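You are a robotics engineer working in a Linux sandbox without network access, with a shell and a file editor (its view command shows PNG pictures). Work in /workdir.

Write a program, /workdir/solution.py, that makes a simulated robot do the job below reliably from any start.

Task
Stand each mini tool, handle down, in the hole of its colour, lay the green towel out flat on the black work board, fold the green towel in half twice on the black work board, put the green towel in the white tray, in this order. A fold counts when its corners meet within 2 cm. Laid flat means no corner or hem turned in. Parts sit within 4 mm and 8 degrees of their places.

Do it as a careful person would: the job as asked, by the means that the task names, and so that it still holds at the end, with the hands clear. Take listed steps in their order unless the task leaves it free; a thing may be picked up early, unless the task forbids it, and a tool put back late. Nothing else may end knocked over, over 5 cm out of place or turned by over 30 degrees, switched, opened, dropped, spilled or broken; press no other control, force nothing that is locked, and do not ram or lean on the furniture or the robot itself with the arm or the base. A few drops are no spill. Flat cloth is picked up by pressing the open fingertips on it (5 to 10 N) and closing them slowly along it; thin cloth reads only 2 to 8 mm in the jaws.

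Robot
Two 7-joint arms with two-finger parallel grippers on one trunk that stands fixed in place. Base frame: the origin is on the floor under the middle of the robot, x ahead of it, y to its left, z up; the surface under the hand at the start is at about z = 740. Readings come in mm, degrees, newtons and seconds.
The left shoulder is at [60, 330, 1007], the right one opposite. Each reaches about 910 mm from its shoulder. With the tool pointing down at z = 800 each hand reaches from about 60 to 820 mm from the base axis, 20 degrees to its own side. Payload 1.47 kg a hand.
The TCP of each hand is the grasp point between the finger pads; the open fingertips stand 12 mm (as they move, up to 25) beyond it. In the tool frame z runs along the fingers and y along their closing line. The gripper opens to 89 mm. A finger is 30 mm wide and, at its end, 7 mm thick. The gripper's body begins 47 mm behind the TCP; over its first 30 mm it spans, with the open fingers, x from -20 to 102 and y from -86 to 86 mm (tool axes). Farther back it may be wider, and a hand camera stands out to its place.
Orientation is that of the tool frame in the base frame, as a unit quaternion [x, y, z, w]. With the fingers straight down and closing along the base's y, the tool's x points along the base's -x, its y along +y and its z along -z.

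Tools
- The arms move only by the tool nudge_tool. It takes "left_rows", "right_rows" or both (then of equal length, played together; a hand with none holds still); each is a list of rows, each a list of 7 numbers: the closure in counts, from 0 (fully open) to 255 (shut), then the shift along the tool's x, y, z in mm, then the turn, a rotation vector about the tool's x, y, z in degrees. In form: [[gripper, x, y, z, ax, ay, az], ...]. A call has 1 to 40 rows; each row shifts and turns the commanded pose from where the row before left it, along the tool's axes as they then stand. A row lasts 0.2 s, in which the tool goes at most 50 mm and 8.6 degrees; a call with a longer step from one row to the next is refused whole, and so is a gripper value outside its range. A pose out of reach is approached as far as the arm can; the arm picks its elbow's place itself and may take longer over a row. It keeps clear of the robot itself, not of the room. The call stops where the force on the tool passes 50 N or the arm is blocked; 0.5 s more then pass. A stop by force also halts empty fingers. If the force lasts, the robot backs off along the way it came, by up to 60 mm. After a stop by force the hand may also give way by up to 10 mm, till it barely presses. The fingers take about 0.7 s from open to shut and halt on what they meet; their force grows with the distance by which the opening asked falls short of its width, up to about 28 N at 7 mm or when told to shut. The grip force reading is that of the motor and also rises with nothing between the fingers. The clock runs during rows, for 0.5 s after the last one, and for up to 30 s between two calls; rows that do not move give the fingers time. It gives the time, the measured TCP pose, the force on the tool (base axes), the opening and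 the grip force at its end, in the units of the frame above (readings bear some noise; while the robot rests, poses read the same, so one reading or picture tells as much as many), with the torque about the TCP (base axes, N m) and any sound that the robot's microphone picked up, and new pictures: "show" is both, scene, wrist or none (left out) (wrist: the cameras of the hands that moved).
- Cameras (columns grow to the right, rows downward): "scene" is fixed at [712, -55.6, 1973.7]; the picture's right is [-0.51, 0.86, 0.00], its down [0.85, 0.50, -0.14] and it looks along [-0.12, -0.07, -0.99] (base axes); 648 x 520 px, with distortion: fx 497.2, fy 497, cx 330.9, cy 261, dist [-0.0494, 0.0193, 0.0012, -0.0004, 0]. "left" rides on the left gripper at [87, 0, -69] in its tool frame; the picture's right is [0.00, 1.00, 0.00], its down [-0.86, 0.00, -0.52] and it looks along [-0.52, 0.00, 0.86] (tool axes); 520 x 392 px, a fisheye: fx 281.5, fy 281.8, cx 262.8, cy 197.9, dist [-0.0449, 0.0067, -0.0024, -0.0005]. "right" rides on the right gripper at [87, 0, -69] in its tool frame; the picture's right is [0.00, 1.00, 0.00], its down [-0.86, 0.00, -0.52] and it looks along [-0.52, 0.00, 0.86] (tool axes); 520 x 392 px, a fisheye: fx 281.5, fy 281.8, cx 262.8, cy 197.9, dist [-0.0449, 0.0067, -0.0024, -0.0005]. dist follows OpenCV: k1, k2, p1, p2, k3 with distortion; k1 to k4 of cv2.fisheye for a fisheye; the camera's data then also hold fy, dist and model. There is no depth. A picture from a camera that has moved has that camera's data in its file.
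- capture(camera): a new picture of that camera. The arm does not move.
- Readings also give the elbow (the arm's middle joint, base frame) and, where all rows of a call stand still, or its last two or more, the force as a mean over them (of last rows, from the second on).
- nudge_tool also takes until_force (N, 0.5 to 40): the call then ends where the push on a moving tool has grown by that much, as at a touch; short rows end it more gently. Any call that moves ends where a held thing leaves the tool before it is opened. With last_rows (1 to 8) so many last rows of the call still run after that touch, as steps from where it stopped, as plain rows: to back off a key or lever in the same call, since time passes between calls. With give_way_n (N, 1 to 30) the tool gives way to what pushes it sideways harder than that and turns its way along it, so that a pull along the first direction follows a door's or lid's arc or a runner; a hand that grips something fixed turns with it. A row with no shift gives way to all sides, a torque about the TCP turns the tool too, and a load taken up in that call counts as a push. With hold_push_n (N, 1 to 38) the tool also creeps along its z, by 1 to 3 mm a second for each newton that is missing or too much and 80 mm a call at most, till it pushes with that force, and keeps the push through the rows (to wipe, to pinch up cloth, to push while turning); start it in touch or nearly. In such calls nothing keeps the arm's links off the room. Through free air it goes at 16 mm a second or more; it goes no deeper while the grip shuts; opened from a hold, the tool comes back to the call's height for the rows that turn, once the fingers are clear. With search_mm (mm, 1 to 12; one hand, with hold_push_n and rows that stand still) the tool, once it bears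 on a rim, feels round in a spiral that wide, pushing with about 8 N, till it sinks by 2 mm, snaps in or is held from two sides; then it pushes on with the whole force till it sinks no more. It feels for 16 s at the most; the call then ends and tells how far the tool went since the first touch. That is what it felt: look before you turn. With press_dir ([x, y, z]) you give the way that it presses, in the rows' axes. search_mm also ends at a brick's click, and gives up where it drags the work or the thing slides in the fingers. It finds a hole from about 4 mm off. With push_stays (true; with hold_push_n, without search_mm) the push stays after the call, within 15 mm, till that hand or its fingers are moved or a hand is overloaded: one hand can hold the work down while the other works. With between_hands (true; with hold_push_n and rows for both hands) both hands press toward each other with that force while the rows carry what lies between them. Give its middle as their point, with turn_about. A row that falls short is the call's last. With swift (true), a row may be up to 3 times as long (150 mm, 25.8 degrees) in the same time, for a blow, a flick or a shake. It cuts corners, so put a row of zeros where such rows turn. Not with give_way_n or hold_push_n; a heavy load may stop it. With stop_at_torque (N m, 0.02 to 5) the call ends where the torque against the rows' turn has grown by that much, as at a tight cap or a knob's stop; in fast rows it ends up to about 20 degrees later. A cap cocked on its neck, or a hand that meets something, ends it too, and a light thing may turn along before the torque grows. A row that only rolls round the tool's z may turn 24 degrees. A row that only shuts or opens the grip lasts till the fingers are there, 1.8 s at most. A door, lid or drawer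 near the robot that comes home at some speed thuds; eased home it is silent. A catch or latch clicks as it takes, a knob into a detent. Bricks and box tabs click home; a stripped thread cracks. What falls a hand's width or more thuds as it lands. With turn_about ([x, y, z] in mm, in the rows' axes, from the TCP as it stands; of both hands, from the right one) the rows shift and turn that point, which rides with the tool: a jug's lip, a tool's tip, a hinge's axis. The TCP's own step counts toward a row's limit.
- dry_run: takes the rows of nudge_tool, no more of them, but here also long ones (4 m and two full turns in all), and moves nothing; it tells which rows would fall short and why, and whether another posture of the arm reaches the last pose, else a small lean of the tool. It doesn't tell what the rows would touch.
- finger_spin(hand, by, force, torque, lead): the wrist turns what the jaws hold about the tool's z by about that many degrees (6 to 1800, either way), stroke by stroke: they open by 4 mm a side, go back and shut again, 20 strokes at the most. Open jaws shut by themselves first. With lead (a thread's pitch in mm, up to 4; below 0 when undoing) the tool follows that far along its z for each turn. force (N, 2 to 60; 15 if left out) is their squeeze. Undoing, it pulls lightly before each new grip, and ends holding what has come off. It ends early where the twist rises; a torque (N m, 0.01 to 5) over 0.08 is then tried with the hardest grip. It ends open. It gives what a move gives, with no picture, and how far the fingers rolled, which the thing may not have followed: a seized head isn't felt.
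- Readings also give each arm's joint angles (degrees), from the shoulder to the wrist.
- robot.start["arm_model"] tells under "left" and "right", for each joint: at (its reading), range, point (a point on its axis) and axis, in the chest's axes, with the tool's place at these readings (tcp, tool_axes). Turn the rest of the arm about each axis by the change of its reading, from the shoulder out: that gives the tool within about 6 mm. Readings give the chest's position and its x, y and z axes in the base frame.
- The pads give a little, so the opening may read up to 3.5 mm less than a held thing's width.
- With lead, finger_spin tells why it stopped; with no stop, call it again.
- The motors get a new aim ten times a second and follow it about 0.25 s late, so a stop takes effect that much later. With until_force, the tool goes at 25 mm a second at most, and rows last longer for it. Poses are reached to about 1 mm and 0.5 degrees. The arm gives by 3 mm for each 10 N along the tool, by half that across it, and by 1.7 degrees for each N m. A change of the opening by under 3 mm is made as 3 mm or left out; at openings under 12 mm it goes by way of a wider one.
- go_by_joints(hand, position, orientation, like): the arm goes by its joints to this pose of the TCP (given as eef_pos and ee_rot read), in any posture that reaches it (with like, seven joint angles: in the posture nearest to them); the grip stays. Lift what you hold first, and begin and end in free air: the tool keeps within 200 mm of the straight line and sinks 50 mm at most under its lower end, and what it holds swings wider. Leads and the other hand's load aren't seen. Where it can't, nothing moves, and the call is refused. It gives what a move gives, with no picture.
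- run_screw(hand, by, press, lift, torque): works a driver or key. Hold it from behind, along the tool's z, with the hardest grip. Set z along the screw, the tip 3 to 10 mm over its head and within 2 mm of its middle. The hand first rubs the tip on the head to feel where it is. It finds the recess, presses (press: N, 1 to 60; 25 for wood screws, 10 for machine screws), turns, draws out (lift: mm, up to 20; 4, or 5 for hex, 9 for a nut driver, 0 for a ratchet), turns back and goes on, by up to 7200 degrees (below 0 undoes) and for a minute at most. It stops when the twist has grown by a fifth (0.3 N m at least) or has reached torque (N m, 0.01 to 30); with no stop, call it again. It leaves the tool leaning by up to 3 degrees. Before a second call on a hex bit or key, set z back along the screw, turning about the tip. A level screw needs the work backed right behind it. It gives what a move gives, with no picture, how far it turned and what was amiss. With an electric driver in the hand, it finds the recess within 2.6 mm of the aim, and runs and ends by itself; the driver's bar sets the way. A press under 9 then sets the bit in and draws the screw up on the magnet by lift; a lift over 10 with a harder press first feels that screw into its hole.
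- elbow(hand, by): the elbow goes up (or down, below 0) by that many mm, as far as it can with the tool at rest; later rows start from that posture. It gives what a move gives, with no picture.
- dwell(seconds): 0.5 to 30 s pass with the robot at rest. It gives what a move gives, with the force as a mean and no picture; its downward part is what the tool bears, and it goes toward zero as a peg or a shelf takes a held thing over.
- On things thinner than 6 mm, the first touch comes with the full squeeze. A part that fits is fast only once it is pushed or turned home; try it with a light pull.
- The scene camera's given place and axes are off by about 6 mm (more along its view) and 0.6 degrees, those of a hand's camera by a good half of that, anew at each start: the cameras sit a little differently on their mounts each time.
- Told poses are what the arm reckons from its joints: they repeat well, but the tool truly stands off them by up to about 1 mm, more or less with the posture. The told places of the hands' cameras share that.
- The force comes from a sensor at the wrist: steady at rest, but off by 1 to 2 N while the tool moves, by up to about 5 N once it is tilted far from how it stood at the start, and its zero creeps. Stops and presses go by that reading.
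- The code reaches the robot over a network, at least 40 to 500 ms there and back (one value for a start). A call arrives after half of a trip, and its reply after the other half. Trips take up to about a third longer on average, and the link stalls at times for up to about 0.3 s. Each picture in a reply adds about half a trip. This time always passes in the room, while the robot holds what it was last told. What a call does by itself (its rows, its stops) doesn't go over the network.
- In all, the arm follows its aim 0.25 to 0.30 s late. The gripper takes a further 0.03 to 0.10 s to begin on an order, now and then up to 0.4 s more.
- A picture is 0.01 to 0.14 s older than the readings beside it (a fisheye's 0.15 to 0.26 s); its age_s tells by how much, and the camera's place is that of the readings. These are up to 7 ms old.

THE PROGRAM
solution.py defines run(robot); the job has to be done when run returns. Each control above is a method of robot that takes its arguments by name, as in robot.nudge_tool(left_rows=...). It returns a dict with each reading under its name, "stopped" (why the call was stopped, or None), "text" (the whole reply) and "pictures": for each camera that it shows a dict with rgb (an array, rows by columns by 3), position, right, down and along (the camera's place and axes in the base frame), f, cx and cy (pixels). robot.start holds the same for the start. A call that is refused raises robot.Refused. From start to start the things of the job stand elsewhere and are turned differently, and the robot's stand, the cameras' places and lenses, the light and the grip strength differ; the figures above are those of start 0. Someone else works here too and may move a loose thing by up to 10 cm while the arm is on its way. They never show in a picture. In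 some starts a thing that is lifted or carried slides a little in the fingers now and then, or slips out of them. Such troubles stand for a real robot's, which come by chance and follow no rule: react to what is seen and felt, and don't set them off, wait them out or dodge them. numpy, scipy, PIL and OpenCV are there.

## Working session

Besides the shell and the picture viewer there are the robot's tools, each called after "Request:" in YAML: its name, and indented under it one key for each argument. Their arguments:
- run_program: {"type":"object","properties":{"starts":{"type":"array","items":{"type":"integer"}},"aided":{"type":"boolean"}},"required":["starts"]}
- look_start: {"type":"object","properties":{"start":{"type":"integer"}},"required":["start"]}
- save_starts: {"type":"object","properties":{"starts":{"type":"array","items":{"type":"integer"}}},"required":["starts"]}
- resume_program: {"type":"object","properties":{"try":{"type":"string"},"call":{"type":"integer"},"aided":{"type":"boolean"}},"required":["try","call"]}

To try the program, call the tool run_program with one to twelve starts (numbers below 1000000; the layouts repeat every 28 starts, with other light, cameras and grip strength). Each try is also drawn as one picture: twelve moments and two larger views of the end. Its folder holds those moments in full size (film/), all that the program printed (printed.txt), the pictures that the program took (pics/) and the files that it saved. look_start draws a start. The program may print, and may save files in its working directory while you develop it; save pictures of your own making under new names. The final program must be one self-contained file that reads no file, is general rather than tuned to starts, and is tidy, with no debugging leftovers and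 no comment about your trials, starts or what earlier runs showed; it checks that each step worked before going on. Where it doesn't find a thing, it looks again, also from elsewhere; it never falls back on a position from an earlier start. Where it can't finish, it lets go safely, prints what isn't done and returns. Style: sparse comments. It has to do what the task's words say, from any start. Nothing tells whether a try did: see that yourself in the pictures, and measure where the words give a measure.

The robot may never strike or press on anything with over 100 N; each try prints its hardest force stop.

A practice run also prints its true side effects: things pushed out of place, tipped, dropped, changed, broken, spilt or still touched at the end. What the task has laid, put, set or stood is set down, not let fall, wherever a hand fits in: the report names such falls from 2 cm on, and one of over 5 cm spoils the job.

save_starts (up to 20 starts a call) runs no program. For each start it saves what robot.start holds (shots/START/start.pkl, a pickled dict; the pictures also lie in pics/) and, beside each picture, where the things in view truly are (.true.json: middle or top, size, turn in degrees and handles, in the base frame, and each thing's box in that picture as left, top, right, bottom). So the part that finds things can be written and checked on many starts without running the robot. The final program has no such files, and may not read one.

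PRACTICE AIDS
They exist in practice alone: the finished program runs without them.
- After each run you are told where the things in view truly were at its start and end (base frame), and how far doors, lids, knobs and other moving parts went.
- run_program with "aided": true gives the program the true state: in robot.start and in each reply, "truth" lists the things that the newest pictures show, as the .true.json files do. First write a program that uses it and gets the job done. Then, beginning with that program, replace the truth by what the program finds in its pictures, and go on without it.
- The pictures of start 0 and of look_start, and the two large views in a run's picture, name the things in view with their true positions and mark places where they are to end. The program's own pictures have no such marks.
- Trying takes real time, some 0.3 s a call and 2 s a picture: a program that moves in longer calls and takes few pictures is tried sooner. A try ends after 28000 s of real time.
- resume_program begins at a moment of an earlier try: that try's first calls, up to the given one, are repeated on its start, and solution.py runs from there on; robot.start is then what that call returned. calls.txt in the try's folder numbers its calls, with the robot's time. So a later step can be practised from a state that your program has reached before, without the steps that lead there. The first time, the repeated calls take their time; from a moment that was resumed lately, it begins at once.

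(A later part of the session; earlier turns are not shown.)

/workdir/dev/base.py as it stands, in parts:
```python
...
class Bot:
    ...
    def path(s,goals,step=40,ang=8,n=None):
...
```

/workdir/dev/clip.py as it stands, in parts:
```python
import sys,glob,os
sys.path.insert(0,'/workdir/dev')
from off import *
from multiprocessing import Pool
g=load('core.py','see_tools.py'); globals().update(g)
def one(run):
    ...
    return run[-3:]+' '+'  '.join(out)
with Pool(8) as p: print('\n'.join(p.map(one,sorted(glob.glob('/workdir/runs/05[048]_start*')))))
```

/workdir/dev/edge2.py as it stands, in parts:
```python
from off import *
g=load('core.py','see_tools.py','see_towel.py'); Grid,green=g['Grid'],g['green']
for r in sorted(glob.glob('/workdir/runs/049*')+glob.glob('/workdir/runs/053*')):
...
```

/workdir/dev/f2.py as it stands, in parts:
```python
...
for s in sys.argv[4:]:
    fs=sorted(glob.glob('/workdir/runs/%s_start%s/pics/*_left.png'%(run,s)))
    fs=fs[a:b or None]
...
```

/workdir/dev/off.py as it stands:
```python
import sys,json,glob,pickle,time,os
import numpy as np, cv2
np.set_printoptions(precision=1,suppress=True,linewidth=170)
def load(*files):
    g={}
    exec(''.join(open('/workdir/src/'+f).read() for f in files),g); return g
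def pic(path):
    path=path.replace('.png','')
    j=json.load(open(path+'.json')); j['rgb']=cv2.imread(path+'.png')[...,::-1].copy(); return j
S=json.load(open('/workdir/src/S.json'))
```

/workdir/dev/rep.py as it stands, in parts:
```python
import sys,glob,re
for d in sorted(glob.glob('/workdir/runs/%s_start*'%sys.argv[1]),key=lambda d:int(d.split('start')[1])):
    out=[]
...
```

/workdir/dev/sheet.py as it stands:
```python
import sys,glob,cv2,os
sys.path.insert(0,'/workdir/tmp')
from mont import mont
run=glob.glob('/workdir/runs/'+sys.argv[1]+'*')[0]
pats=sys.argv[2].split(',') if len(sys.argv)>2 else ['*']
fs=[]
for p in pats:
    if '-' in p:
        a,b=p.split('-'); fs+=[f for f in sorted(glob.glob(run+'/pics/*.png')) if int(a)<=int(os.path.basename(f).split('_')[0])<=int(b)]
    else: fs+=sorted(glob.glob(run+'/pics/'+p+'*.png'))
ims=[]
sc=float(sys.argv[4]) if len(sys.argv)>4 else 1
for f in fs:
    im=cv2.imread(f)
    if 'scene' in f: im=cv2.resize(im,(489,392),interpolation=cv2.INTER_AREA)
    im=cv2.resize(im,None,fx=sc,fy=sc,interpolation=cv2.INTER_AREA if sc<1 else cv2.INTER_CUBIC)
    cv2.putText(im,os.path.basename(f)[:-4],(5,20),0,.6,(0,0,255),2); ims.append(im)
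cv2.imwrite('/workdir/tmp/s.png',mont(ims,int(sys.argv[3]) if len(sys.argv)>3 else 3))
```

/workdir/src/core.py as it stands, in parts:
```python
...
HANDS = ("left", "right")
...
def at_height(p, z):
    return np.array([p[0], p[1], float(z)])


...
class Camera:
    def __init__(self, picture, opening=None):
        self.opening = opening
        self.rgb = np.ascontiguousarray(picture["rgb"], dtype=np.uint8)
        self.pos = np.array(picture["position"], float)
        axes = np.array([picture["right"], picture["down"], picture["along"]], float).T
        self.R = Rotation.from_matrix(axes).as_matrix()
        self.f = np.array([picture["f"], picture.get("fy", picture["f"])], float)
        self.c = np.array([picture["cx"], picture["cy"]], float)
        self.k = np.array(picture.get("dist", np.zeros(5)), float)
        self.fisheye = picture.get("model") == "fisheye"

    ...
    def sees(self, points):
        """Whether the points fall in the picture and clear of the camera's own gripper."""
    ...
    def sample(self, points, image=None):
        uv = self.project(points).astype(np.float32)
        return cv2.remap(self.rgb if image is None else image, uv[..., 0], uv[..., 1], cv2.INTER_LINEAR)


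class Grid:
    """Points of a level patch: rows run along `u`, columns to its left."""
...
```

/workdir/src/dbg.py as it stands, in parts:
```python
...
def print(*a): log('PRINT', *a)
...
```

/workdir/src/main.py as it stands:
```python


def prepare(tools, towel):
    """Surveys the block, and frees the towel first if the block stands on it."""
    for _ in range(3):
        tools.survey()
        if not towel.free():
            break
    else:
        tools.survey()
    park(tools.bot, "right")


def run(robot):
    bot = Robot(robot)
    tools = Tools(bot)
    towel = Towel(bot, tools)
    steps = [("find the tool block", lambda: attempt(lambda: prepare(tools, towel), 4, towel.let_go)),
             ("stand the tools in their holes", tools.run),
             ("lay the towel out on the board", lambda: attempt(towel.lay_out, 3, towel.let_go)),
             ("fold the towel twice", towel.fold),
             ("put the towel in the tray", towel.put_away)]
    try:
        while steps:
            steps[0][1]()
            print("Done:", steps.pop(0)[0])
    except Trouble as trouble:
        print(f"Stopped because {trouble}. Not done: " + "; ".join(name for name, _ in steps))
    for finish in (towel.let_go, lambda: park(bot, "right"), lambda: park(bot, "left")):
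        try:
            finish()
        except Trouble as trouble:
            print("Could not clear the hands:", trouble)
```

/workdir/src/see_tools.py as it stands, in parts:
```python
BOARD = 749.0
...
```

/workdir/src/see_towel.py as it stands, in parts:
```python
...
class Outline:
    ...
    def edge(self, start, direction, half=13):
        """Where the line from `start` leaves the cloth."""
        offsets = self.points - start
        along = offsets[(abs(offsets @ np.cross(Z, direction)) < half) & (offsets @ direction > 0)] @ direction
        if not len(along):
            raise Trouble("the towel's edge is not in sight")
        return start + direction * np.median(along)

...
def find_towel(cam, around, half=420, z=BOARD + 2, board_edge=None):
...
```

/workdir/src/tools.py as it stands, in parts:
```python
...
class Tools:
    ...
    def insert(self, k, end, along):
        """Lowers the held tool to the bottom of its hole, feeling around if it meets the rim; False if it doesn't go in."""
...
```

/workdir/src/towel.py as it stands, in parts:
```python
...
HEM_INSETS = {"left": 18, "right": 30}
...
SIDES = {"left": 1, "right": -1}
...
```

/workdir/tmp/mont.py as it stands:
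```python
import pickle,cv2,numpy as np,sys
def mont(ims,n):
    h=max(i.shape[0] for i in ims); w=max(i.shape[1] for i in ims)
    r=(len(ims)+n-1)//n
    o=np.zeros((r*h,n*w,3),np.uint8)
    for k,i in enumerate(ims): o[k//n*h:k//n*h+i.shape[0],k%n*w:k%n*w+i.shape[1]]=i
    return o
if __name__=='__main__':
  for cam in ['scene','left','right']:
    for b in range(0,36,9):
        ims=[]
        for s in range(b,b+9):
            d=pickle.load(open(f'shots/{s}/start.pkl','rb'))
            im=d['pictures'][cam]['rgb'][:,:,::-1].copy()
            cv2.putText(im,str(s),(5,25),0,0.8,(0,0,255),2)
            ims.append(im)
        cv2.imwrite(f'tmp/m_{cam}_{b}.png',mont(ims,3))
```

View /workdir/tmp/s.png

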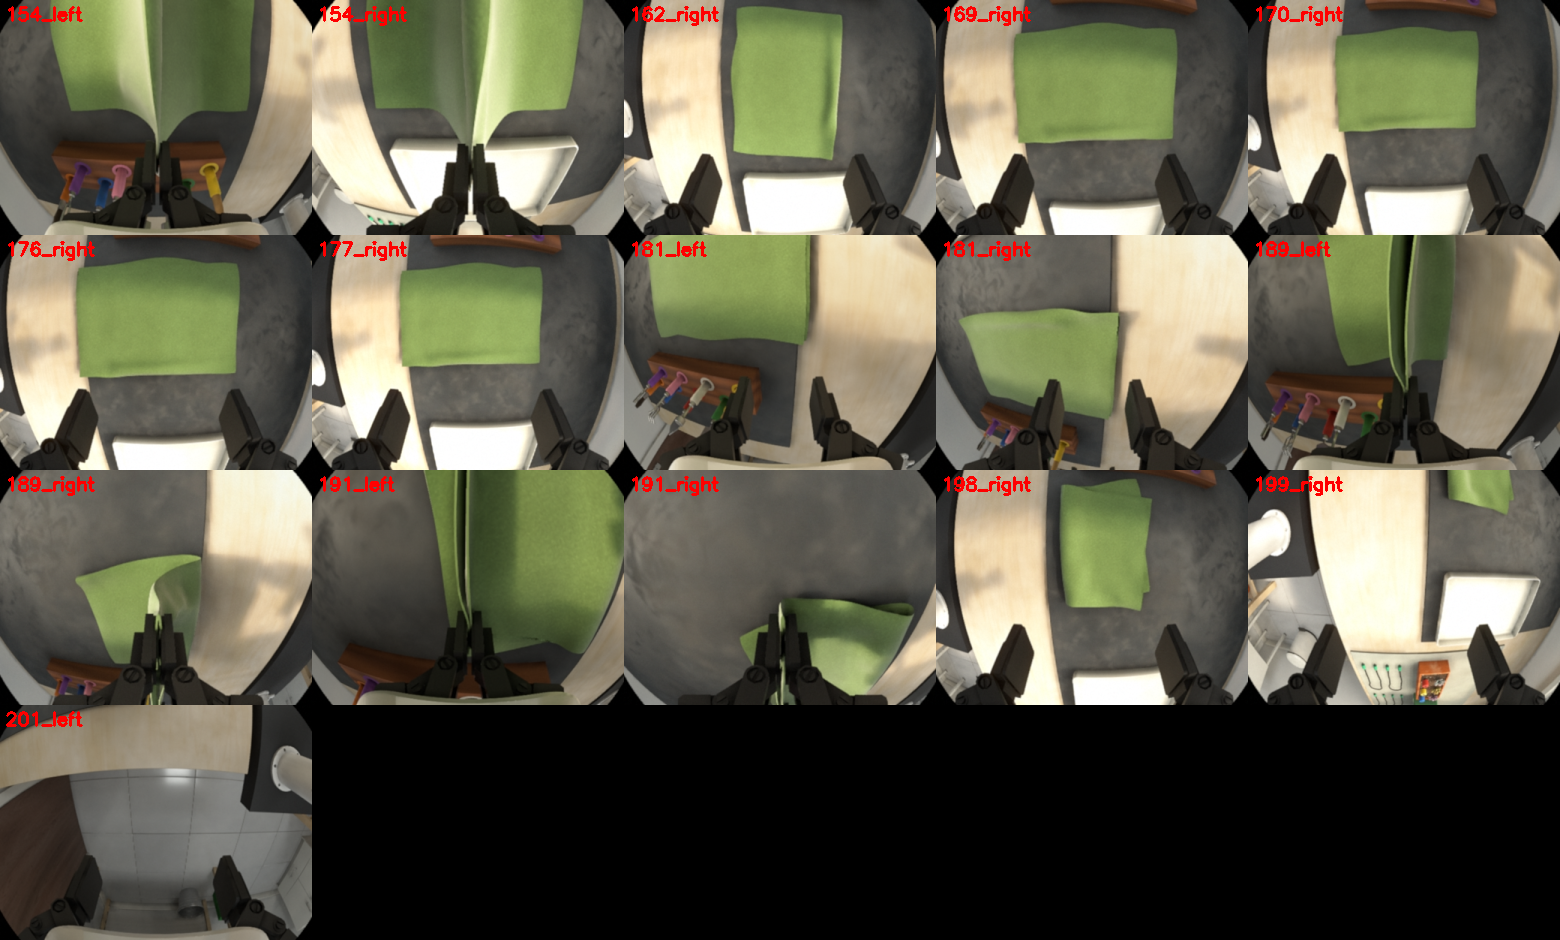

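```bash
cd /workdir; cat > dev/fh.py <<'E'
import sys,glob,os
sys.path.insert(0,'/workdir/dev')
from off import *
g=load('core.py','see_tools.py','tools.py','see_towel.py','towel.py'); globals().update(g)
run='/workdir/runs/'+sys.argv[1]; n=sys.argv[2]; ims=[]
for h in HANDS:
    cam=Camera(pic(run+'/pics/%s_%s.png'%(n,h)),3)
    x=cam.R@np.array([0,-.857,-.515]); z=cam.R@np.array([0,-.515,.857])
    p=cam.pos-87*x+69*z
    point=np.array([607,p[1],BOARD])
    seen=find_towel(cam,point-X*15,60)
    corner = seen.points[np.argmax(seen.points @ (X + Y * SIDES[h]))]
    print(h,'hand',p,'corner',corner,'far',seen.edge(corner - Y * SIDES[h] * HEM_INSETS[h] - X * 30, X))
    grid=Grid(at_height(point,BOARD+2),130,130,0.5)
    im=cam.sample(grid.points).copy(); im[~cam.sees(grid.points)]//=2
    for q in seen.points:
        c=((q-grid.origin)@np.array([grid.v,grid.u]).T/0.5).astype(int); im[c[1],c[0]]=(255,0,0)
    c=((corner-grid.origin)@np.array([grid.v,grid.u]).T/0.5).astype(int); cv2.circle(im,tuple(int(a) for a in c),5,(255,255,0),1)
    ims.append(im[::-1,::-1,::-1]); ims.append(cv2.resize(cam.rgb[...,::-1],(691,521)))
cv2.imwrite('/workdir/tmp/s.png',np.vstack([np.hstack(ims[:2]),np.hstack(ims[2:])]))
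E
python3 dev/fh.py 058_start362 189
```

```text
left hand [ 499.9 -119.7  883.1] corner [589.  -67.7 751. ] far [594.  -85.7 751. ]
right hand [ 499.7 -282.   882.3] corner [ 618. -269.  751.] far [ 609. -239.  751.]
```

View /workdir/tmp/s.png

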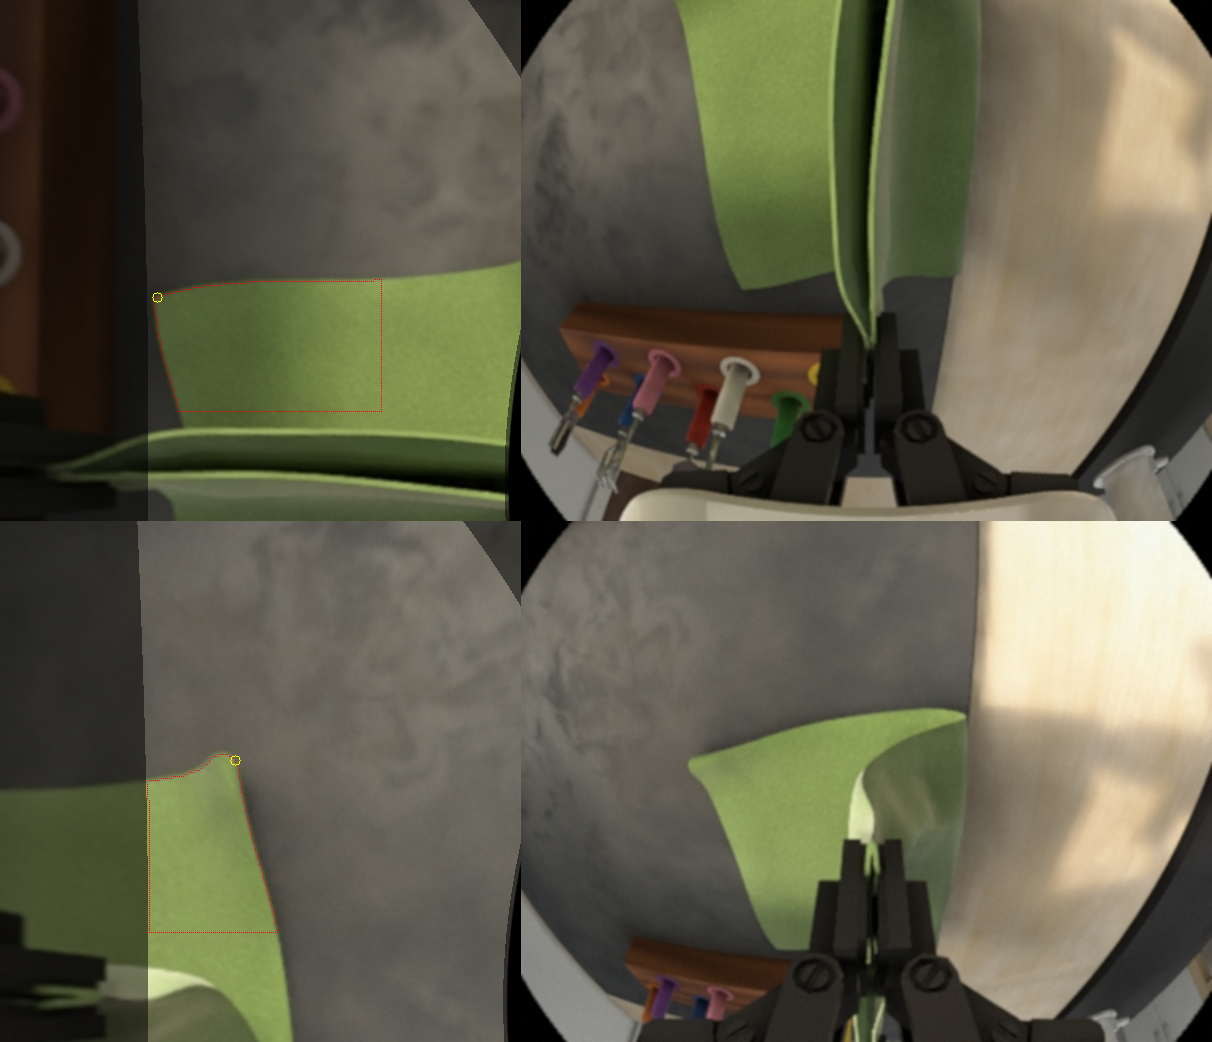

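```bash
cd /workdir; cat > dev/fh2.py <<'E'
import sys,glob,os
sys.path.insert(0,'/workdir/dev')
from off import *
g=load('core.py','see_tools.py','tools.py','see_towel.py','towel.py'); globals().update(g)
def hand(f):
    j=json.load(open(f[:-4]+'.json')); R=np.array([j['right'],j['down'],j['along']]).T
    x=R@np.array([0,-.857,-.515]); z=R@np.array([0,-.515,.857])
    return np.array(j['position'])-87*x+69*z
for run in sorted(glob.glob('/workdir/runs/%s_start*'%sys.argv[1])):
    for f in sorted(glob.glob(run+'/pics/*_left.png')):
        r=f.replace('_left','_right')
        if not os.path.exists(r): continue
        p=hand(f)
        if abs(p[2]-883)>4 or abs(p[0]-500)>12: continue
        out=[]
        for h,ff in zip(HANDS,(f,r)):
            cam=Camera(pic(ff),3); p=hand(ff); point=np.array([p[0]+106,p[1],BOARD])
            seen=find_towel(cam,point-X*15,60)
            corner = seen.points[np.argmax(seen.points @ (X + Y * SIDES[h]))]
            out.append((seen.edge(corner - Y * SIDES[h] * HEM_INSETS[h] - X * 30, X)-point)[:2].round().astype(int).tolist())
        print(run[-3:],S[str(int(run[-3:])%28)],os.path.basename(f)[:3],out)
E
python3 dev/fh2.py '05[048]'; sed -n 138,161p runs/058_start362/calls.txt | awk '{printf "%s:%s ",$1,$2}'
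```

```text
320 -100 174 [[9, 19], [5, 28]]
321 0 173 [[10, 10], [0, 20]]
322 -100 214 [[-13, 34], [1, 39]]
322 -100 218 [[-14, 35], [3, 42]]
322 -100 221 [[-11, 32], [4, 37]]
323 -50 172 [[13, 10], [4, 22]]
324 -100 214 [[9, 15], [2, 23]]
325 0 174 [[11, 8], [10, 12]]
326 0 170 [[8, 13], [9, 23]]
327 -50 177 [[7, 11], [4, 16]]
328 0 173 [[7, 10], [2, 23]]
329 0 175 [[12, 9], [3, 55]]
330 0 206 [[11, 13], [6, 50]]
331 0 204 [[11, 15], [7, 15]]
344 0 199 [[12, 12], [-4, 24]]
344 0 203 [[4, 17], [-11, 25]]
345 0 200 [[9, 8], [6, 16]]
346 0 207 [[4, 19], [-1, 23]]
347 0 170 [[6, 12], [1, 33]]
348 -100 168 [[7, 6], [5, 18]]
348 -100 172 [[4, 3], [1, 13]]
348 -100 176 [[-1, 4], [-4, 16]]
349 0 178 [[-6, 26], [1, 41]]
350 -100 216 [[4, 14], [3, 33]]
350 -100 220 [[-3, 17], [0, 33]]
351 -50 174 [[0, 13], [-2, 24]]
353 0 184 [[-5, 25], [4, 35]]
353 0 187 [[-2, 22], [2, 30]]
354 0 177 [[3, 13], [8, 25]]
354 0 180 [[-2, 15], [1, 27]]
354 0 184 [[-6, 18], [1, 26]]
355 -50 182 [[1, 12], [6, 26]]
356 0 178 [[7, 11], [1, 21]]
357 0 173 [[-6, 16], [2, 30]]
359 0 171 [[7, 16], [7, 29]]
360 50 184 [[12, 17], [-1, 25]]
360 50 188 [[9, 19], [-4, 26]]
360 50 192 [[6, 19], [-7, 25]]
361 50 195 [[1, 19], [5, 24]]
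362 -100 189 [[-12, 34], [4, 42]]
363 50 202 [[11, 17], [6, 27]]
364 0 198 [[12, 15], [2, 25]]
365 0 174 [[6, 14], [2, 26]]
366 0 159 [[5, 20], [5, 31]]
367 -50 211 [[1, 23], [2, 32]]
138:380.2 139:382.4 140:384.4 141:390.0 142:391.7 143:393.6 144:395.2 145:396.9 146:399.6 147:402.1 148:404.7 149:406.6 150:409.1 151:416.7 152:422.9 153:425.0 154:427.0 155:428.1 156:431.2 157:432.6 158:437.2 159:438.7 160:441.2 161:444.2 
```

```bash
cd /workdir; python3 dev/sheet.py 058_start361 155-260 6 0.5
```

```text
(no output)
```

View /workdir/tmp/s.png

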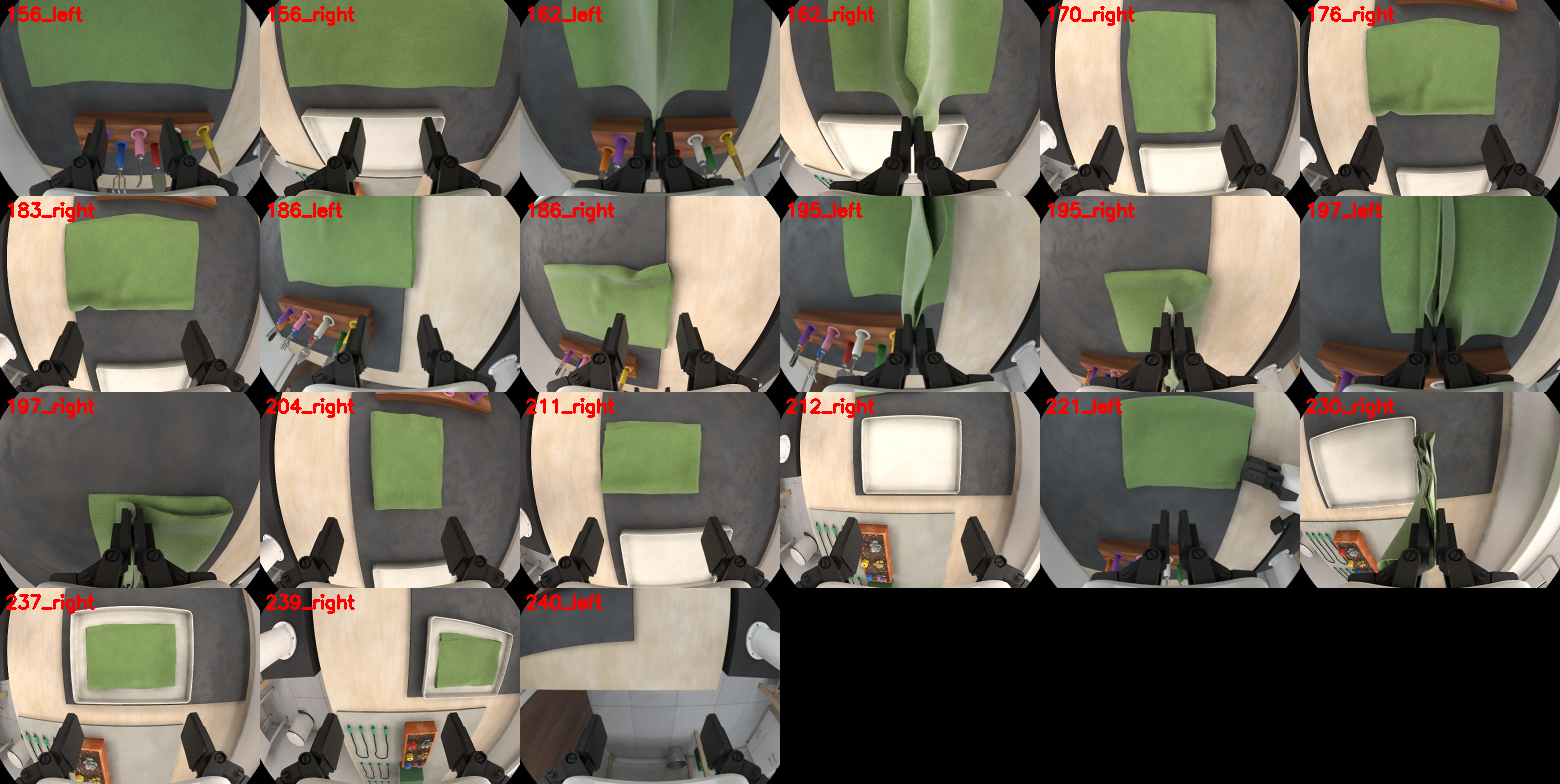

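```bash
cd /workdir; cat src/dbg_towel.py; for r in 051 052 053; do python3 dev/rep.py $r 2>/dev/null | sed 's/MOVED[^;]*; //g; s/CHK[^;]*; //g' | cut -c1-260; done
```

```text
def gaps():
    t = tc(); f = lambda a, b: (t[a] - t[b])[:2].astype(int).tolist()
    return 'fold1 %s %s fold2 MAX %d rel %s' % (f(3, 0), f(2, 1), max(norm(a - b) for a in t for b in t), (t - t[3])[:3].astype(int).tolist())
def _mark(s, tag):
    if tag == 'up': sh(s.bot, '  raised')
    if tag == 'half' or tag.startswith('far'): log('  TENS', ['%.1f' % s.bot.force(h)[1] for h in HANDS])
    if tag == 'shut': sh(s.bot, '  closed')
    if tag == 'touch':
        t = tc(); log('  OFF', ['%.1f' % ((s.bot.pose(h)[0] - t[i].mean(0)) @ unit(flat(t[i[1]] - t[i[0]]))) for h, i in (('left', [0, 3]), ('right', [1, 2]))], 'My', ['%.2f' % s.bot.state[h + '_moment'][1] for h in HANDS])
    if tag == 'ready': tag += ' ' + gaps().split('fold2')[1]
    if tag.startswith('laid B'): log('TRIAL', tag[5:], 'T%.0f z%.0f/%.0f' % (s.bot.force('right')[1], s.bot.force('left')[2], s.bot.force('right')[2]))
    if tag.startswith(('room', 'up [', 'up N')): log('TRIAL', tag.replace(' ', '').replace('.', ','))
    ptc(s.bot, '  ' + tag)
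Towel.mark = _mark
def _lk(s, r, *a, **k):
    t = tc(); log('  look t', s.bot.state['t'], 'centre', r.centre[:2], 'yaw %.1f' % heading(r.u), r.lengths, r.widths, 'area %.3f' % (r.area / TOWEL.prod()), 'true', t[:, :2].astype(int).tolist(), 'err', (r.centre - t.mean(0))[:2])
wrap(Towel, 'look', _lk)
wrap(Towel, 'find_tray', lambda s, r: log('  tray', s.tray[0][:2], '%.0f' % heading(s.tray[1]), 'true', TRUTH.get('white tray', {}).get('centre'), 'edge', s.board_edge))
wrap(Towel, 'slide', None, lambda s, c, u: log(' SLIDE', (c - s.seen.centre)[:2], 'turn %.0f' % -heading(s.seen.u), 'to', c[:2]))
wrap(Towel, 'first_fold', lambda s, r: log('GAP1', gaps().split('fold2')[0], s.seen.lengths.round(), s.seen.widths.round()))
wrap(Towel, 'second_fold', lambda s, r: log('GAP2', gaps().split('fold2')[1], s.seen.lengths.round(), s.seen.widths.round()))
wrap(Towel, 'into_tray', lambda s, r: log('GAP3', gaps().split('fold2')[1], s.seen.lengths.round(), s.seen.widths.round(), 't', int(s.bot.state['t']), 'real', int(time.time() - T0)))
wrap(Tools, 'lift_block', lambda s, r: sh(s.bot, 'LIFTED', ['left']))
wrap(Tools, 'lower_block', lambda s, r: log('LOWERED', TRUTH.get('tool block', {}).get('centre'), TRUTH.get('tool block', {}).get('yaw')))
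322 s:-100; rdy 27 ; lip -1.3 -2.2; c7.3/3.5; raise Trouble("the grip doesn't hold all four layers"); <run_path>.Trouble: the grip doesn't hold all four layers; PRINT CRASH
322 s:-100; CHK -1 -1
332 tools:0,pl:10,pr:10,s:50; SHORT {'right': (array([ 761.1, -191.5,  990. ]), array([ 760. , -192.1,  938.8]), array([ 15.1,  65.3, -19.2,; r2.3/2.7!g9; F1 [10,-3] [3,-4] [209 211] [300 307]; c3.6/3.6!g7; r3.1/3.1!g5; B160 T0 z1/0; F2 12 1,9 1,4 -8,1 L150 14
333 tools:0,s:50; r2.5/2.5; F1 [9,-4] [6,-4] [211 211] [301 307]; c4.4/2.9!g9; r3.2/2.9!g5; B162 T2 z1/1; F2 13 5,9 4,6 -6,2 L151 148/213 209; rdy 14 ; lip -0.0 -2.4; c8.0/4.4; up[0,-0,]; room[20,30,]; END 15 -9,3 -6,2 -1,-10 L207 210/144 145 t272
334 tools:0,pl:10,pr:10,s:-100; r2.9/2.3; F1 [9,-4] [5,-4] [209 213] [301 309]; c2.9/2.9; r2.9/2.9; B161 T0 z4/1; F2 12 3,9 5,6 -7,2 L153 146/215 212; rdy 12 ; lip 0.6 -2.1; c8.5/4.4; up[-2,0,]; room[16,32,]; END 13 -11,3 -5,7 -2,-6 L211 200/130 135 t291
335 tools:0,s:50; r2.4/2.4; F1 [13,-3] [2,-3] [211 211] [300 305]; c3.2/2.8; r2.4/2.8; B156 T0 z5/1; F2 16 1,16 3,9 -11,8 L148 145/214 212; rdy 16 ; lip -1.3 -2.1; c7.2/4.4; up[0,-0,]; room[19,29,]; END 17 -15,-1 -7,2 -5,-15 L210 211/145 145 t352
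336 tools:0,pl:10,pr:10,s:0; r2.4/2.4; F1 [12,-3] [3,-3] [208 211] [299 304]; c4.0/2.8!g11; r2.8/2.8!g7; B159 T0 z2/1; F2 13 4,12 1,10 -8,8 L150 147/215 210; rdy 13 ; lip 0.9 -2.3; c8.4/4.4; up[0,0,]; room[20,28,]; END 16 -12,3 -5,2 -4,-10 L210 212/146 143 t36
337 tools:0,s:0; r2.4/2.4; F1 [8,-4] [5,-4] [211 210] [303 309]; c4.4/2.8!g9; r2.8/2.8!g5; B146 T0 z2/2; B151 T0 z0/1; B150 T-0 z1/2; F2 14 5,8 3,1 -3,-4 L153 140/212 212; rdy 14 ; lip 0.4 -2.1; c8.4/4.4; up[0,0,]; room[19,26,]; END 17 -10,4 -2,3 4,-6 L213 209
338 tools:0,pl:10,pr:10,s:0; r2.3/2.3; F1 [7,-4] [4,-5] [209 212] [301 309]; c3.6/6.3!g9; r2.6/2.6!g8; B157 T0 z1/1; F2 12 3,6 4,2 -7,0 L152 146/214 209; rdy 12 ; lip 0.4 -1.3; c7.9/4.3; up[0,2,]; room[21,28,]; END 13 -5,2 1,4 3,-8 L211 210/145 141 t261
339 tools:0,s:-50; r2.4/2.4; F1 [11,-3] [5,-3] [210 213] [298 309]; c3.2/2.8!g13; r2.8/2.8!g12; B153 T1 z1/1; B155 T1 z1/1; F2 12 3,10 2,9 -7,4 L150 146/213 206; rdy 14 ; lip -0.7 -1.9; c7.6/4.4; up[0,2,]; room[23,27,]; END 15 -10,2 -7,2 -2,-10 L208 211/145 14
340 tools:0,pl:10,pr:10,s:0; r2.4/2.4; F1 [6,-2] [-3,-2] [210 203] [301 292]; c4.3/2.9!g9; r3.1/2.9!g5; B158 T0 z0/1; F2 12 2,6 0,4 -8,7 L150 149/214 207; rdy 12 ; lip -1.7 -3.1; c8.4/4.3; up[-2,0,]; room[25,30,]; END 11 -5,1 0,1 -2,-9 L209 208/144 146 t258
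341 tools:0,s:100; r2.4/2.4; F1 [8,-5] [6,-4] [213 210] [302 310]; c2.7/2.7; r2.4/2.7; B158 T0 z3/2; F2 14 3,10 5,7 -6,1 L154 149/213 209; rdy 14 ; lip -0.2 -2.1; c7.7/4.4; up[-2,2,]; room[21,28,]; END 15 -10,1 -6,3 -1,-10 L207 208/147 146 t268
342 tools:0,pl:10,pr:10,s:0; r2.4/2.4; F1 [9,-3] [5,-3] [211 213] [301 308]; c4.0/2.8!g9; r2.8/2.8!g6; B162 T0 z1/1; F2 13 4,10 3,10 -8,7 L151 147/215 207; rdy 14 ; lip -11.0 -2.3; PRINT Trying again: the finger didn't find the board's edge; rdy 14 ; lip -0.4 
343 tools:0,s:0; r2.3/2.3; F1 [10,-4] [3,-4] [209 210] [300 304]; c4.4/2.9!g8; r3.2/2.9!g5; B162 T-0 z0/1; F2 11 4,9 0,9 -7,7 L153 145/214 207; rdy 12 ; lip 0.2 -2.4; c8.5/4.4; up[-2,2,]; room[19,29,]; END 14 -9,3 -3,1 -1,-8 L211 210/146 145 t350
```

```bash
cd /workdir/src; wc -l core.py see_tools.py tools.py see_towel.py towel.py main.py; cat tools.py
```

```text
  320 core.py
  171 see_tools.py
  371 tools.py
   95 see_towel.py
  513 towel.py
   33 main.py
 1503 total


GRIP_AT = 62  # from the handle's end
TOOL_OPENING = 30
SLANT = 45  # of the fingers that fetch a far tool


def park(bot, h):
    side = 1 if h == "left" else -1
    p, R = bot.pose(h)
    if p[2] < 940:
        bot.go({h: [(at_height(p, 950), R)]})
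    bot.fly(h, (np.array([400.0, 380 * side, 1020]), frame(-Y * side)), width=FULL_OPEN)


def grip_spot(middle, axis):
    return middle + axis * (GRIP_AT - HANDLE_LENGTH / 2)


class Tools:
    """Stands the tools in the block with the left hand."""

    def __init__(self, bot):
        self.bot, self.block, self.colours, self.aim = bot, None, None, np.zeros(3)
        self.lying, self.places, self.homes, self.standing, self.regripped = {}, {}, {}, set(), set()

    def view(self, target, height, side=-Y, hand="left"):
        return self.bot.fly(hand, self.bot.viewpoint(hand, target, height, side), width=FULL_OPEN)

    def survey(self):
        """Finds the block and its colours, and sets both hand cameras right by its rings."""
        bot = self.bot
        bot.mount_error.update(dict.fromkeys(HANDS, np.zeros(6)))
        for x, y in ((600, 100), (600, 280), (600, -100), (480, 100), (720, 100)):
            block = find_block(self.view(np.array([x, y, BOARD]), 380), [x, y], 330)
            if block:
                break
        else:
            raise Trouble("the tool block is not in sight")
        views, centre = [], block.centre
        cam = self.view(centre + Y * 45, 270)
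        block = find_block(cam, centre, 260)
        if not block:
            raise Trouble("the holes are not in sight")
        self.colours = np.array([ring_colour(cam, hole) for hole in block.holes])
        overview = cam

        def add(hand, cam):
            seen = find_block(cam, block.centre, 260, self.colours)
            if seen and norm(seen.centre - block.centre) > 18:
                raise Trouble("the block has been moved")
            if seen:
                views.append((hand, cam, seen))

        add("left", cam)
        add("left", self.view(block.centre, 230, X))
        add("left", bot.fly("left", (block.centre + [-30, 150, 130], frame(Z, [0.2, -1, -0.25]))))
        park(bot, "left")
        for side in (Y, X):
            add("right", self.view(block.centre - Y * 40, 260, side, "right"))
        park(bot, "right")
        bot.mount_error.update(calibrate(views)[0])
        self.block = calibrate(views)[1]
        overview = overview.corrected(bot.mount_error["left"])
        self.lying = {k: self.locate(overview, k, self.block.centre + Y * 100, 280) for k in range(8)}
        self.places = {k: found for k, found in self.lying.items() if found}

    def locate(self, cam, k, around, half):
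        for slack in (0.04, 0.07):
            found = find_handle(cam, self.colours, k, around, half, slack)
            if found and self.block.clearance(found[0]) > 10:
                return found
        return None

    def track_block(self, cam):
        """Follows the block if it has been moved; False if the picture doesn't show it."""
        seen = find_block(cam, self.block.centre, 260, self.colours)
        if seen and max(norm(ring - self.block.holes[k]) for k, (ring, _) in seen.rings.items()) > 3:
            self.block = seen
        return seen is not None

    def lift_block(self):
        bot = self.bot
        for _ in range(3):
            block = self.block
            p, R = at_height(block.centre, BOARD + 31), frame(-block.R[:, 0] * np.sign(block.R[0, 0]))
            bot.fly("left", (at_height(p - X * 60, CRUISE), R), width=FULL_OPEN, look=False)
            bot.move({"left": [(p + Z * 110, R)]}, look=True)
            if self.track_block(bot.pictures["left"]) and norm(self.block.centre - block.centre) < 4:
                break
        bot.move({"left": [(p + Z * 30, R)]}, step=30)
        bot.shift({"left": -Z * 30}, 6, until_force=8)
        if bot.pose("left")[0][2] < p[2] + 5:
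            bot.shift({"left": 0 * Z}, 4, width=60, rest=2)
        if abs(bot.width("left") - 2 * BLOCK_HALF[1]) > 5:
            self.lower_block()
            raise Trouble("the block can't be gripped")
        bot.shift({"left": Z * 10}, 4)

    def lower_block(self):
        bot = self.bot
        bot.shift({"left": Z * (BOARD + 28 - bot.pose("left")[0][2])}, 10, until_force=9)
        bot.shift({"left": Z}, 3, width=FULL_OPEN, rest=2)
        bot.shift({"left": Z * 60}, 4)
        park(bot, "left")

    def search(self, k):
        for dx, dy, side in ((0, 110, -Y), (-120, 200, -Y), (0, -90, -Y), (130, 150, X), (-180, 0, X), (0, 0, Y)):
            target = at_height(self.block.centre + [dx, dy, 0], BOARD)
            cam = self.view(target, 340, side)
            self.track_block(cam)
            found = self.locate(cam, k, target, 340)
            if found:
                return found
        raise Trouble("a tool is not in sight")

    def grasp_pose(self, middle, axis):
        """Fingertips down beside the handle, leaning about it as little as the reach allows; None if it is too far."""
        spot = grip_spot(middle, axis)
        outward = np.sign(np.cross(axis, -Z) @ (spot - self.bot.arms["left"].shoulder))
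        for lean in range(0, 20, 2):
            R = turn(axis, lean * outward) @ frame(axis, axis * -0.05 - Z)
            lowest = (TOOL_OPENING / 2 + 5) * math.sin(math.radians(lean)) + 0.8
            p = spot - R[:, 2] * (finger_reach(TOOL_OPENING) + (HANDLE_RADIUS - lowest) / R[2, 2])
            if self.bot.posture("left", (p + Z * 80, R)) is not None:
                return p, R
        return None

    def slant_pose(self, spot, toward):
        """Fingers that slant `toward` a spot with their lower edge on it; None if out of reach or not clear."""
        R = frame(toward) @ turn(Y, SLANT)
        p = at_height(spot, BOARD + 1) - R @ [-15, 0, finger_reach(2 * HANDLE_RADIUS)]
        for k, height in itertools.product(self.standing, range(-40, 110, 10)):
            x, y, z = R.T @ (self.block.holes[k] + Z * height - p)
            if -50 < x < 120 and abs(y) < 100 and z < -35:
                return None
        return None if self.bot.posture("left", (p + Z * 30, R)) is None else (p, R)

    def fetch_pose(self, middle, axis):
        """Slanting fingers, turned across the handle as little as the reach allows, and that turn."""
        spot = grip_spot(middle, axis)
        outward = spot - self.bot.arms["left"].shoulder
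        for line, twist in itertools.product((axis, -axis), range(0, 60, 10)):
            pose = self.slant_pose(spot, turn(Z, twist * np.sign(np.cross(line, outward)[2])) @ line)
            if pose:
                return pose, twist
        raise Trouble("a tool is out of reach")

    def free_place(self, k):
        """The pose that lays a fetched tool down where it, or one that now stands, has lain."""
        places = [place for j, place in self.places.items() if j == k or j in self.standing]
        for middle, axis in sorted(places, key=lambda place: place[0][0]):
            pose = self.slant_pose(grip_spot(middle, axis), axis * -np.sign(axis @ self.side()))
            if pose:
                return pose
        raise Trouble("there is no room to bring a tool nearer")

    def fetch(self, k):
        """Brings a tool that lies too far out nearer; the closing jaws turn it into line."""
        bot, (middle, axis) = self.bot, self.lying[k]
        (p, R), twist = self.fetch_pose(middle, axis)
        q, S = self.free_place(k)
        opening = TOOL_OPENING + twist * 0.8
        if not self.sighted(k, self.hover((p - flat(R[:, 2]) * 120, R), opening)):
            return
        p = p + flat(self.lying[k][0] - middle)
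        bot.move({"left": [(p + Z * 45 - flat(R[:, 2]) * 15, R), (p + Z * 20, R)]}, step=30)
        bot.shift({"left": -Z * 36}, 20, until_force=2.5)
        bot.shift({"left": Z * 1.5 - R[:, 2] * (finger_reach(2 * HANDLE_RADIUS) - finger_reach(opening))})
        bot.shift({"left": 0 * Z}, 8, width=0, rest=2)
        self.lying[k] = None
        if 12 < bot.width("left") < 17:
            here = bot.pose("left")[0]
            self.mark('fetch held')
            way = [(here + Z * 25, R), (here + Z * 50 - flat(R[:, 2]) * 30, R), (q + Z * 50, S), (q + Z * 15, S)]
            bot.go({"left": way}, step=25, degrees=6)
            drop = bot.pose("left")[0][2] - q[2] + 5
            bot.shift({"left": -Z * drop}, max(1, math.ceil(drop / 2)), until_force=2.5)
        self.let_go()

    def fly_over(self, p, R):
        """Goes to cruising height over `p`, or as near to that as the arm reaches."""
        high = at_height(p, CRUISE)
        while self.bot.posture("left", (high, R)) is None and high[0] > 300:
            high = high - X * 25
        self.bot.fly("left", (high, R), look=False)

    def hover(self, pose, opening=TOOL_OPENING):
        """Brings the hand over a lying tool, clear of those that stand, and looks."""
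        bot, (p, R) = self.bot, pose
        goal = (p + Z * 80 - flat(R[:, 0]) * 22, R)
        trace, miss = bot.arms["left"].follow(bot.joints("left"), [goal])
        beside = [self.side() @ (point - self.block.centre) > 62 for point in
                  (goal[0], goal[0] + R @ CAMERA, bot.pose("left")[0])]
        if miss > 1 or abs(trace[-1] - bot.posture("left", goal)).max() > 50 or not all(beside):
            here, S = bot.pose("left")
            if here[2] < 940:
                bot.go({"left": [(at_height(here, 950), S)]})
            self.fly_over(*goal)
            bot.move({"left": [(at_height(goal[0], 900), R)]})
        bot.move({"left": [goal]}, width={"left": opening}, look=True)
        return bot.pictures["left"]

    def side(self):
        """Across the block, toward the left arm's side."""
        across = self.block.R[:, 1]
        return across * np.sign(across @ (self.bot.arms["left"].shoulder - self.block.centre + Y * 600))

    def sighted(self, k, cam):
        """Looks for the tool anew; True if it still lies where it was seen before."""
        middle, axis = self.lying[k]
        self.lying[k] = found = self.locate(cam, k, middle, 150)
        if not found or norm(found[0] - middle) > 15 or abs(found[1] @ axis) < 0.96:
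            return False
        self.lying[k] = found[0], found[1] * np.sign(found[1] @ axis)
        return True

    def approach(self, k):
        """Brings the hand over tool `k`; returns its handle's middle, its axis and the pose that grips it."""
        for _ in range(6):
            self.lying[k] = self.lying[k] or self.search(k)
            pose = self.grasp_pose(*self.lying[k])
            if not pose:
                self.fetch(k)
            elif self.sighted(k, self.hover(pose)):
                pose = self.grasp_pose(*self.lying[k])
                if pose:
                    return *self.lying[k], pose
        raise Trouble("a tool can't be made out")

    def pick(self, k):
        """Grips tool `k`; returns its handle's end and its axis in the hand's frame."""
        bot = self.bot
        middle, axis, (p, R) = self.approach(k)
        bot.move({"left": [(p + Z * 50, R), (p + Z * 28, R)]}, step=30)
        steps = (5, 5, 5, 4, 3, 2, *[1.2] * 16, -0.7)
        rows = [bot.row(TOOL_OPENING, R.T @ -Z * step) for step in steps] + [bot.row(14), bot.row(0), bot.row(0)]
        bot.play({"left": rows}, "wrist", until_force=2.5, last_rows=4)
        bot.asked["left"] = 0
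        q, S = bot.pose("left")
        middle = middle + Z * (q[2] - p[2]) * (q[2] < p[2] - 5)
        askew = k not in self.regripped and not handle_in_place(bot.pictures["left"], middle, axis)
        if askew:
            self.regripped.add(k)
        if askew or not 12 < bot.width("left") < 17 or q[2] > p[2] + 6:
            self.let_go()
            raise Trouble("the grasp missed")
        self.homes.setdefault(k, (q, S))
        self.lying[k] = None
        grip = Z * (middle[2] - q[2]) / S[2, 2]
        along = unit(S.T @ axis * [1, 0, 1])
        return grip - along * ((q + S @ grip - middle) @ axis + HANDLE_LENGTH / 2), along

    def let_go(self):
        self.bot.shift({"left": Z}, 2, width=TOOL_OPENING, rest=2)
        self.bot.shift({"left": Z * 70}, 3)

    def upright(self, k, end, along, height, back=0):
        """The pose that holds the tool upright, its end `height` over its hole."""
        toward = turn(Z, 10) @ -self.side()
        R = frame(Z, toward) @ np.array([along, Y, np.cross(along, Y)])
        return self.block.holes[k] + self.aim + Z * height + self.side() * back - R @ end, R

    @staticmethod
    def way_up(pose, sight):
        p, R = pose
        return [(p + Z * 25, R), (at_height(p, sight[0][2]), blend(pose, sight, 2)[0][1]), sight]

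    def insert(self, k, end, along):
        """Lowers the held tool to the bottom of its hole, feeling around if it meets the rim; False if it doesn't go in."""
        bot = self.bot

        def depth():
            p, R = bot.pose("left")
            return BLOCK_TOP - (p + R @ end)[2]

        def push(force):
            way = HOLE_DEPTH + 14 - depth()
            bot.shift({"left": -Z * way}, math.ceil(way / 2.5), until_force=force)
            self.mark('push %.1f' % depth())
            return depth() > HOLE_DEPTH / 2

        def probe(offset):
            here = bot.pose("left")[0] + Z * 8
            bot.move({"left": [(here, R), (at_height(p + offset, here[2]), R)]})
            if not push(5):
                return False
            self.aim += offset / 2
            return True

        p, R = self.upright(k, end, along, 14)
        bot.move({"left": [self.upright(k, end, along, 35, 10), (p, R)]}, step=30)
        if not (push(4) or push(8) or any(probe(turn(Z, angle) @ self.side() * 3) for angle in (180, 0, 120, 300, 240, 60))):
            bot.play({"left": [bot.row(0)] * 3}, hold_push_n=4, search_mm=10, press_dir=[float(c) for c in R.T @ -Z])
            self.mark('search %.1f' % depth())
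        if HOLE_DEPTH / 2 < depth() < HOLE_DEPTH - 2:
            push(9)
        return depth() > HOLE_DEPTH - 10

    def stand(self, k):
        bot = self.bot
        end, along = self.pick(k)
        sight = self.upright(k, end, along, 40, 110)
        try:
            p, R = bot.pose("left")
            if R[:, 0] @ self.side() > -0.7 or self.side() @ (p - self.block.centre) < 90:
                bot.move({"left": [(p + Z * 25, R), (at_height(p, 950), R)]}, step=35)
                self.fly_over(sight[0], frame(-self.side()))
            bot.move({"left": self.way_up(bot.pose("left"), sight)}, step=35, look=True)
            for _ in range(3):
                self.track_block(bot.pictures["left"])
                if self.insert(k, end, along):
                    break
                bot.move({"left": [self.upright(k, end, along, 40), self.upright(k, end, along, 40, 110)]}, step=30, look=True)
            else:
                raise Trouble("a tool didn't go into its hole")
        except Trouble:
            self.put_back(k, sight)
            raise
        bot.shift({"left": Z}, 2, width=26, rest=2)
        q, S = bot.pose("left")
        away = -flat(S[:, 2])
        bot.move({"left": [(q + away * 45 + Z * 3, S), (q + away * 105 + Z * 45, S)]}, step=28, look=True)
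        self.track_block(bot.pictures["left"])
        if not self.stands(bot.pictures["left"], k):
            raise Trouble("a tool isn't in its hole")
        self.standing.add(k)

    def put_back(self, k, sight):
        """Lays a tool that is still held down where it was first taken up."""
        bot = self.bot
        p, R = bot.pose("left")
        if bot.width("left") > 10:
            bot.go({"left": [(at_height(p, sight[0][2]), R), *self.way_up(self.homes[k], sight)[::-1]]}, step=30)
            bot.shift({"left": -Z * 27}, 14, until_force=3)
        self.let_go()

    def stands(self, cam, k):
        points = self.block.holes[k] + Z * np.arange(12.0, 44, 2)[:, None, None] + np.arange(-2.0, 3)[:, None] * cam.R[:, 0]
        colour = np.median(cam.sample(points).reshape(-1, 3), axis=0)
        gaps = [float(tint_gap(colour, c, 0.7)) for c in self.colours]
        return gaps[k] < min(0.08, min(gaps) + 0.02)

    def mark(self, tag):
        pass

    def run(self):
        """Fills the row of holes that is farther from the hand first; a tool that fails waits for the rest of its row."""
        for row in (-1, 1):
            tools = [k for k in range(8) if row * self.side() @ self.block.R @ HOLES[k] > 0]
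            for _ in range(3):
                for k in sorted(set(tools) - self.standing, key=lambda k: -self.block.holes[k][0]):
                    try:
                        attempt(lambda: self.stand(k), 2)
                    except Trouble as trouble:
                        print("Left for later:", trouble)
        park(self.bot, "left")
        if len(self.standing) < 8:
            raise Trouble("not all tools stand in their holes")


def attempt(step, times, recover=None):
    for left in reversed(range(times)):
        try:
            return step()
        except Trouble as trouble:
            if not left:
                raise
            print("Trying again:", trouble)
            if recover:
                recover()
```

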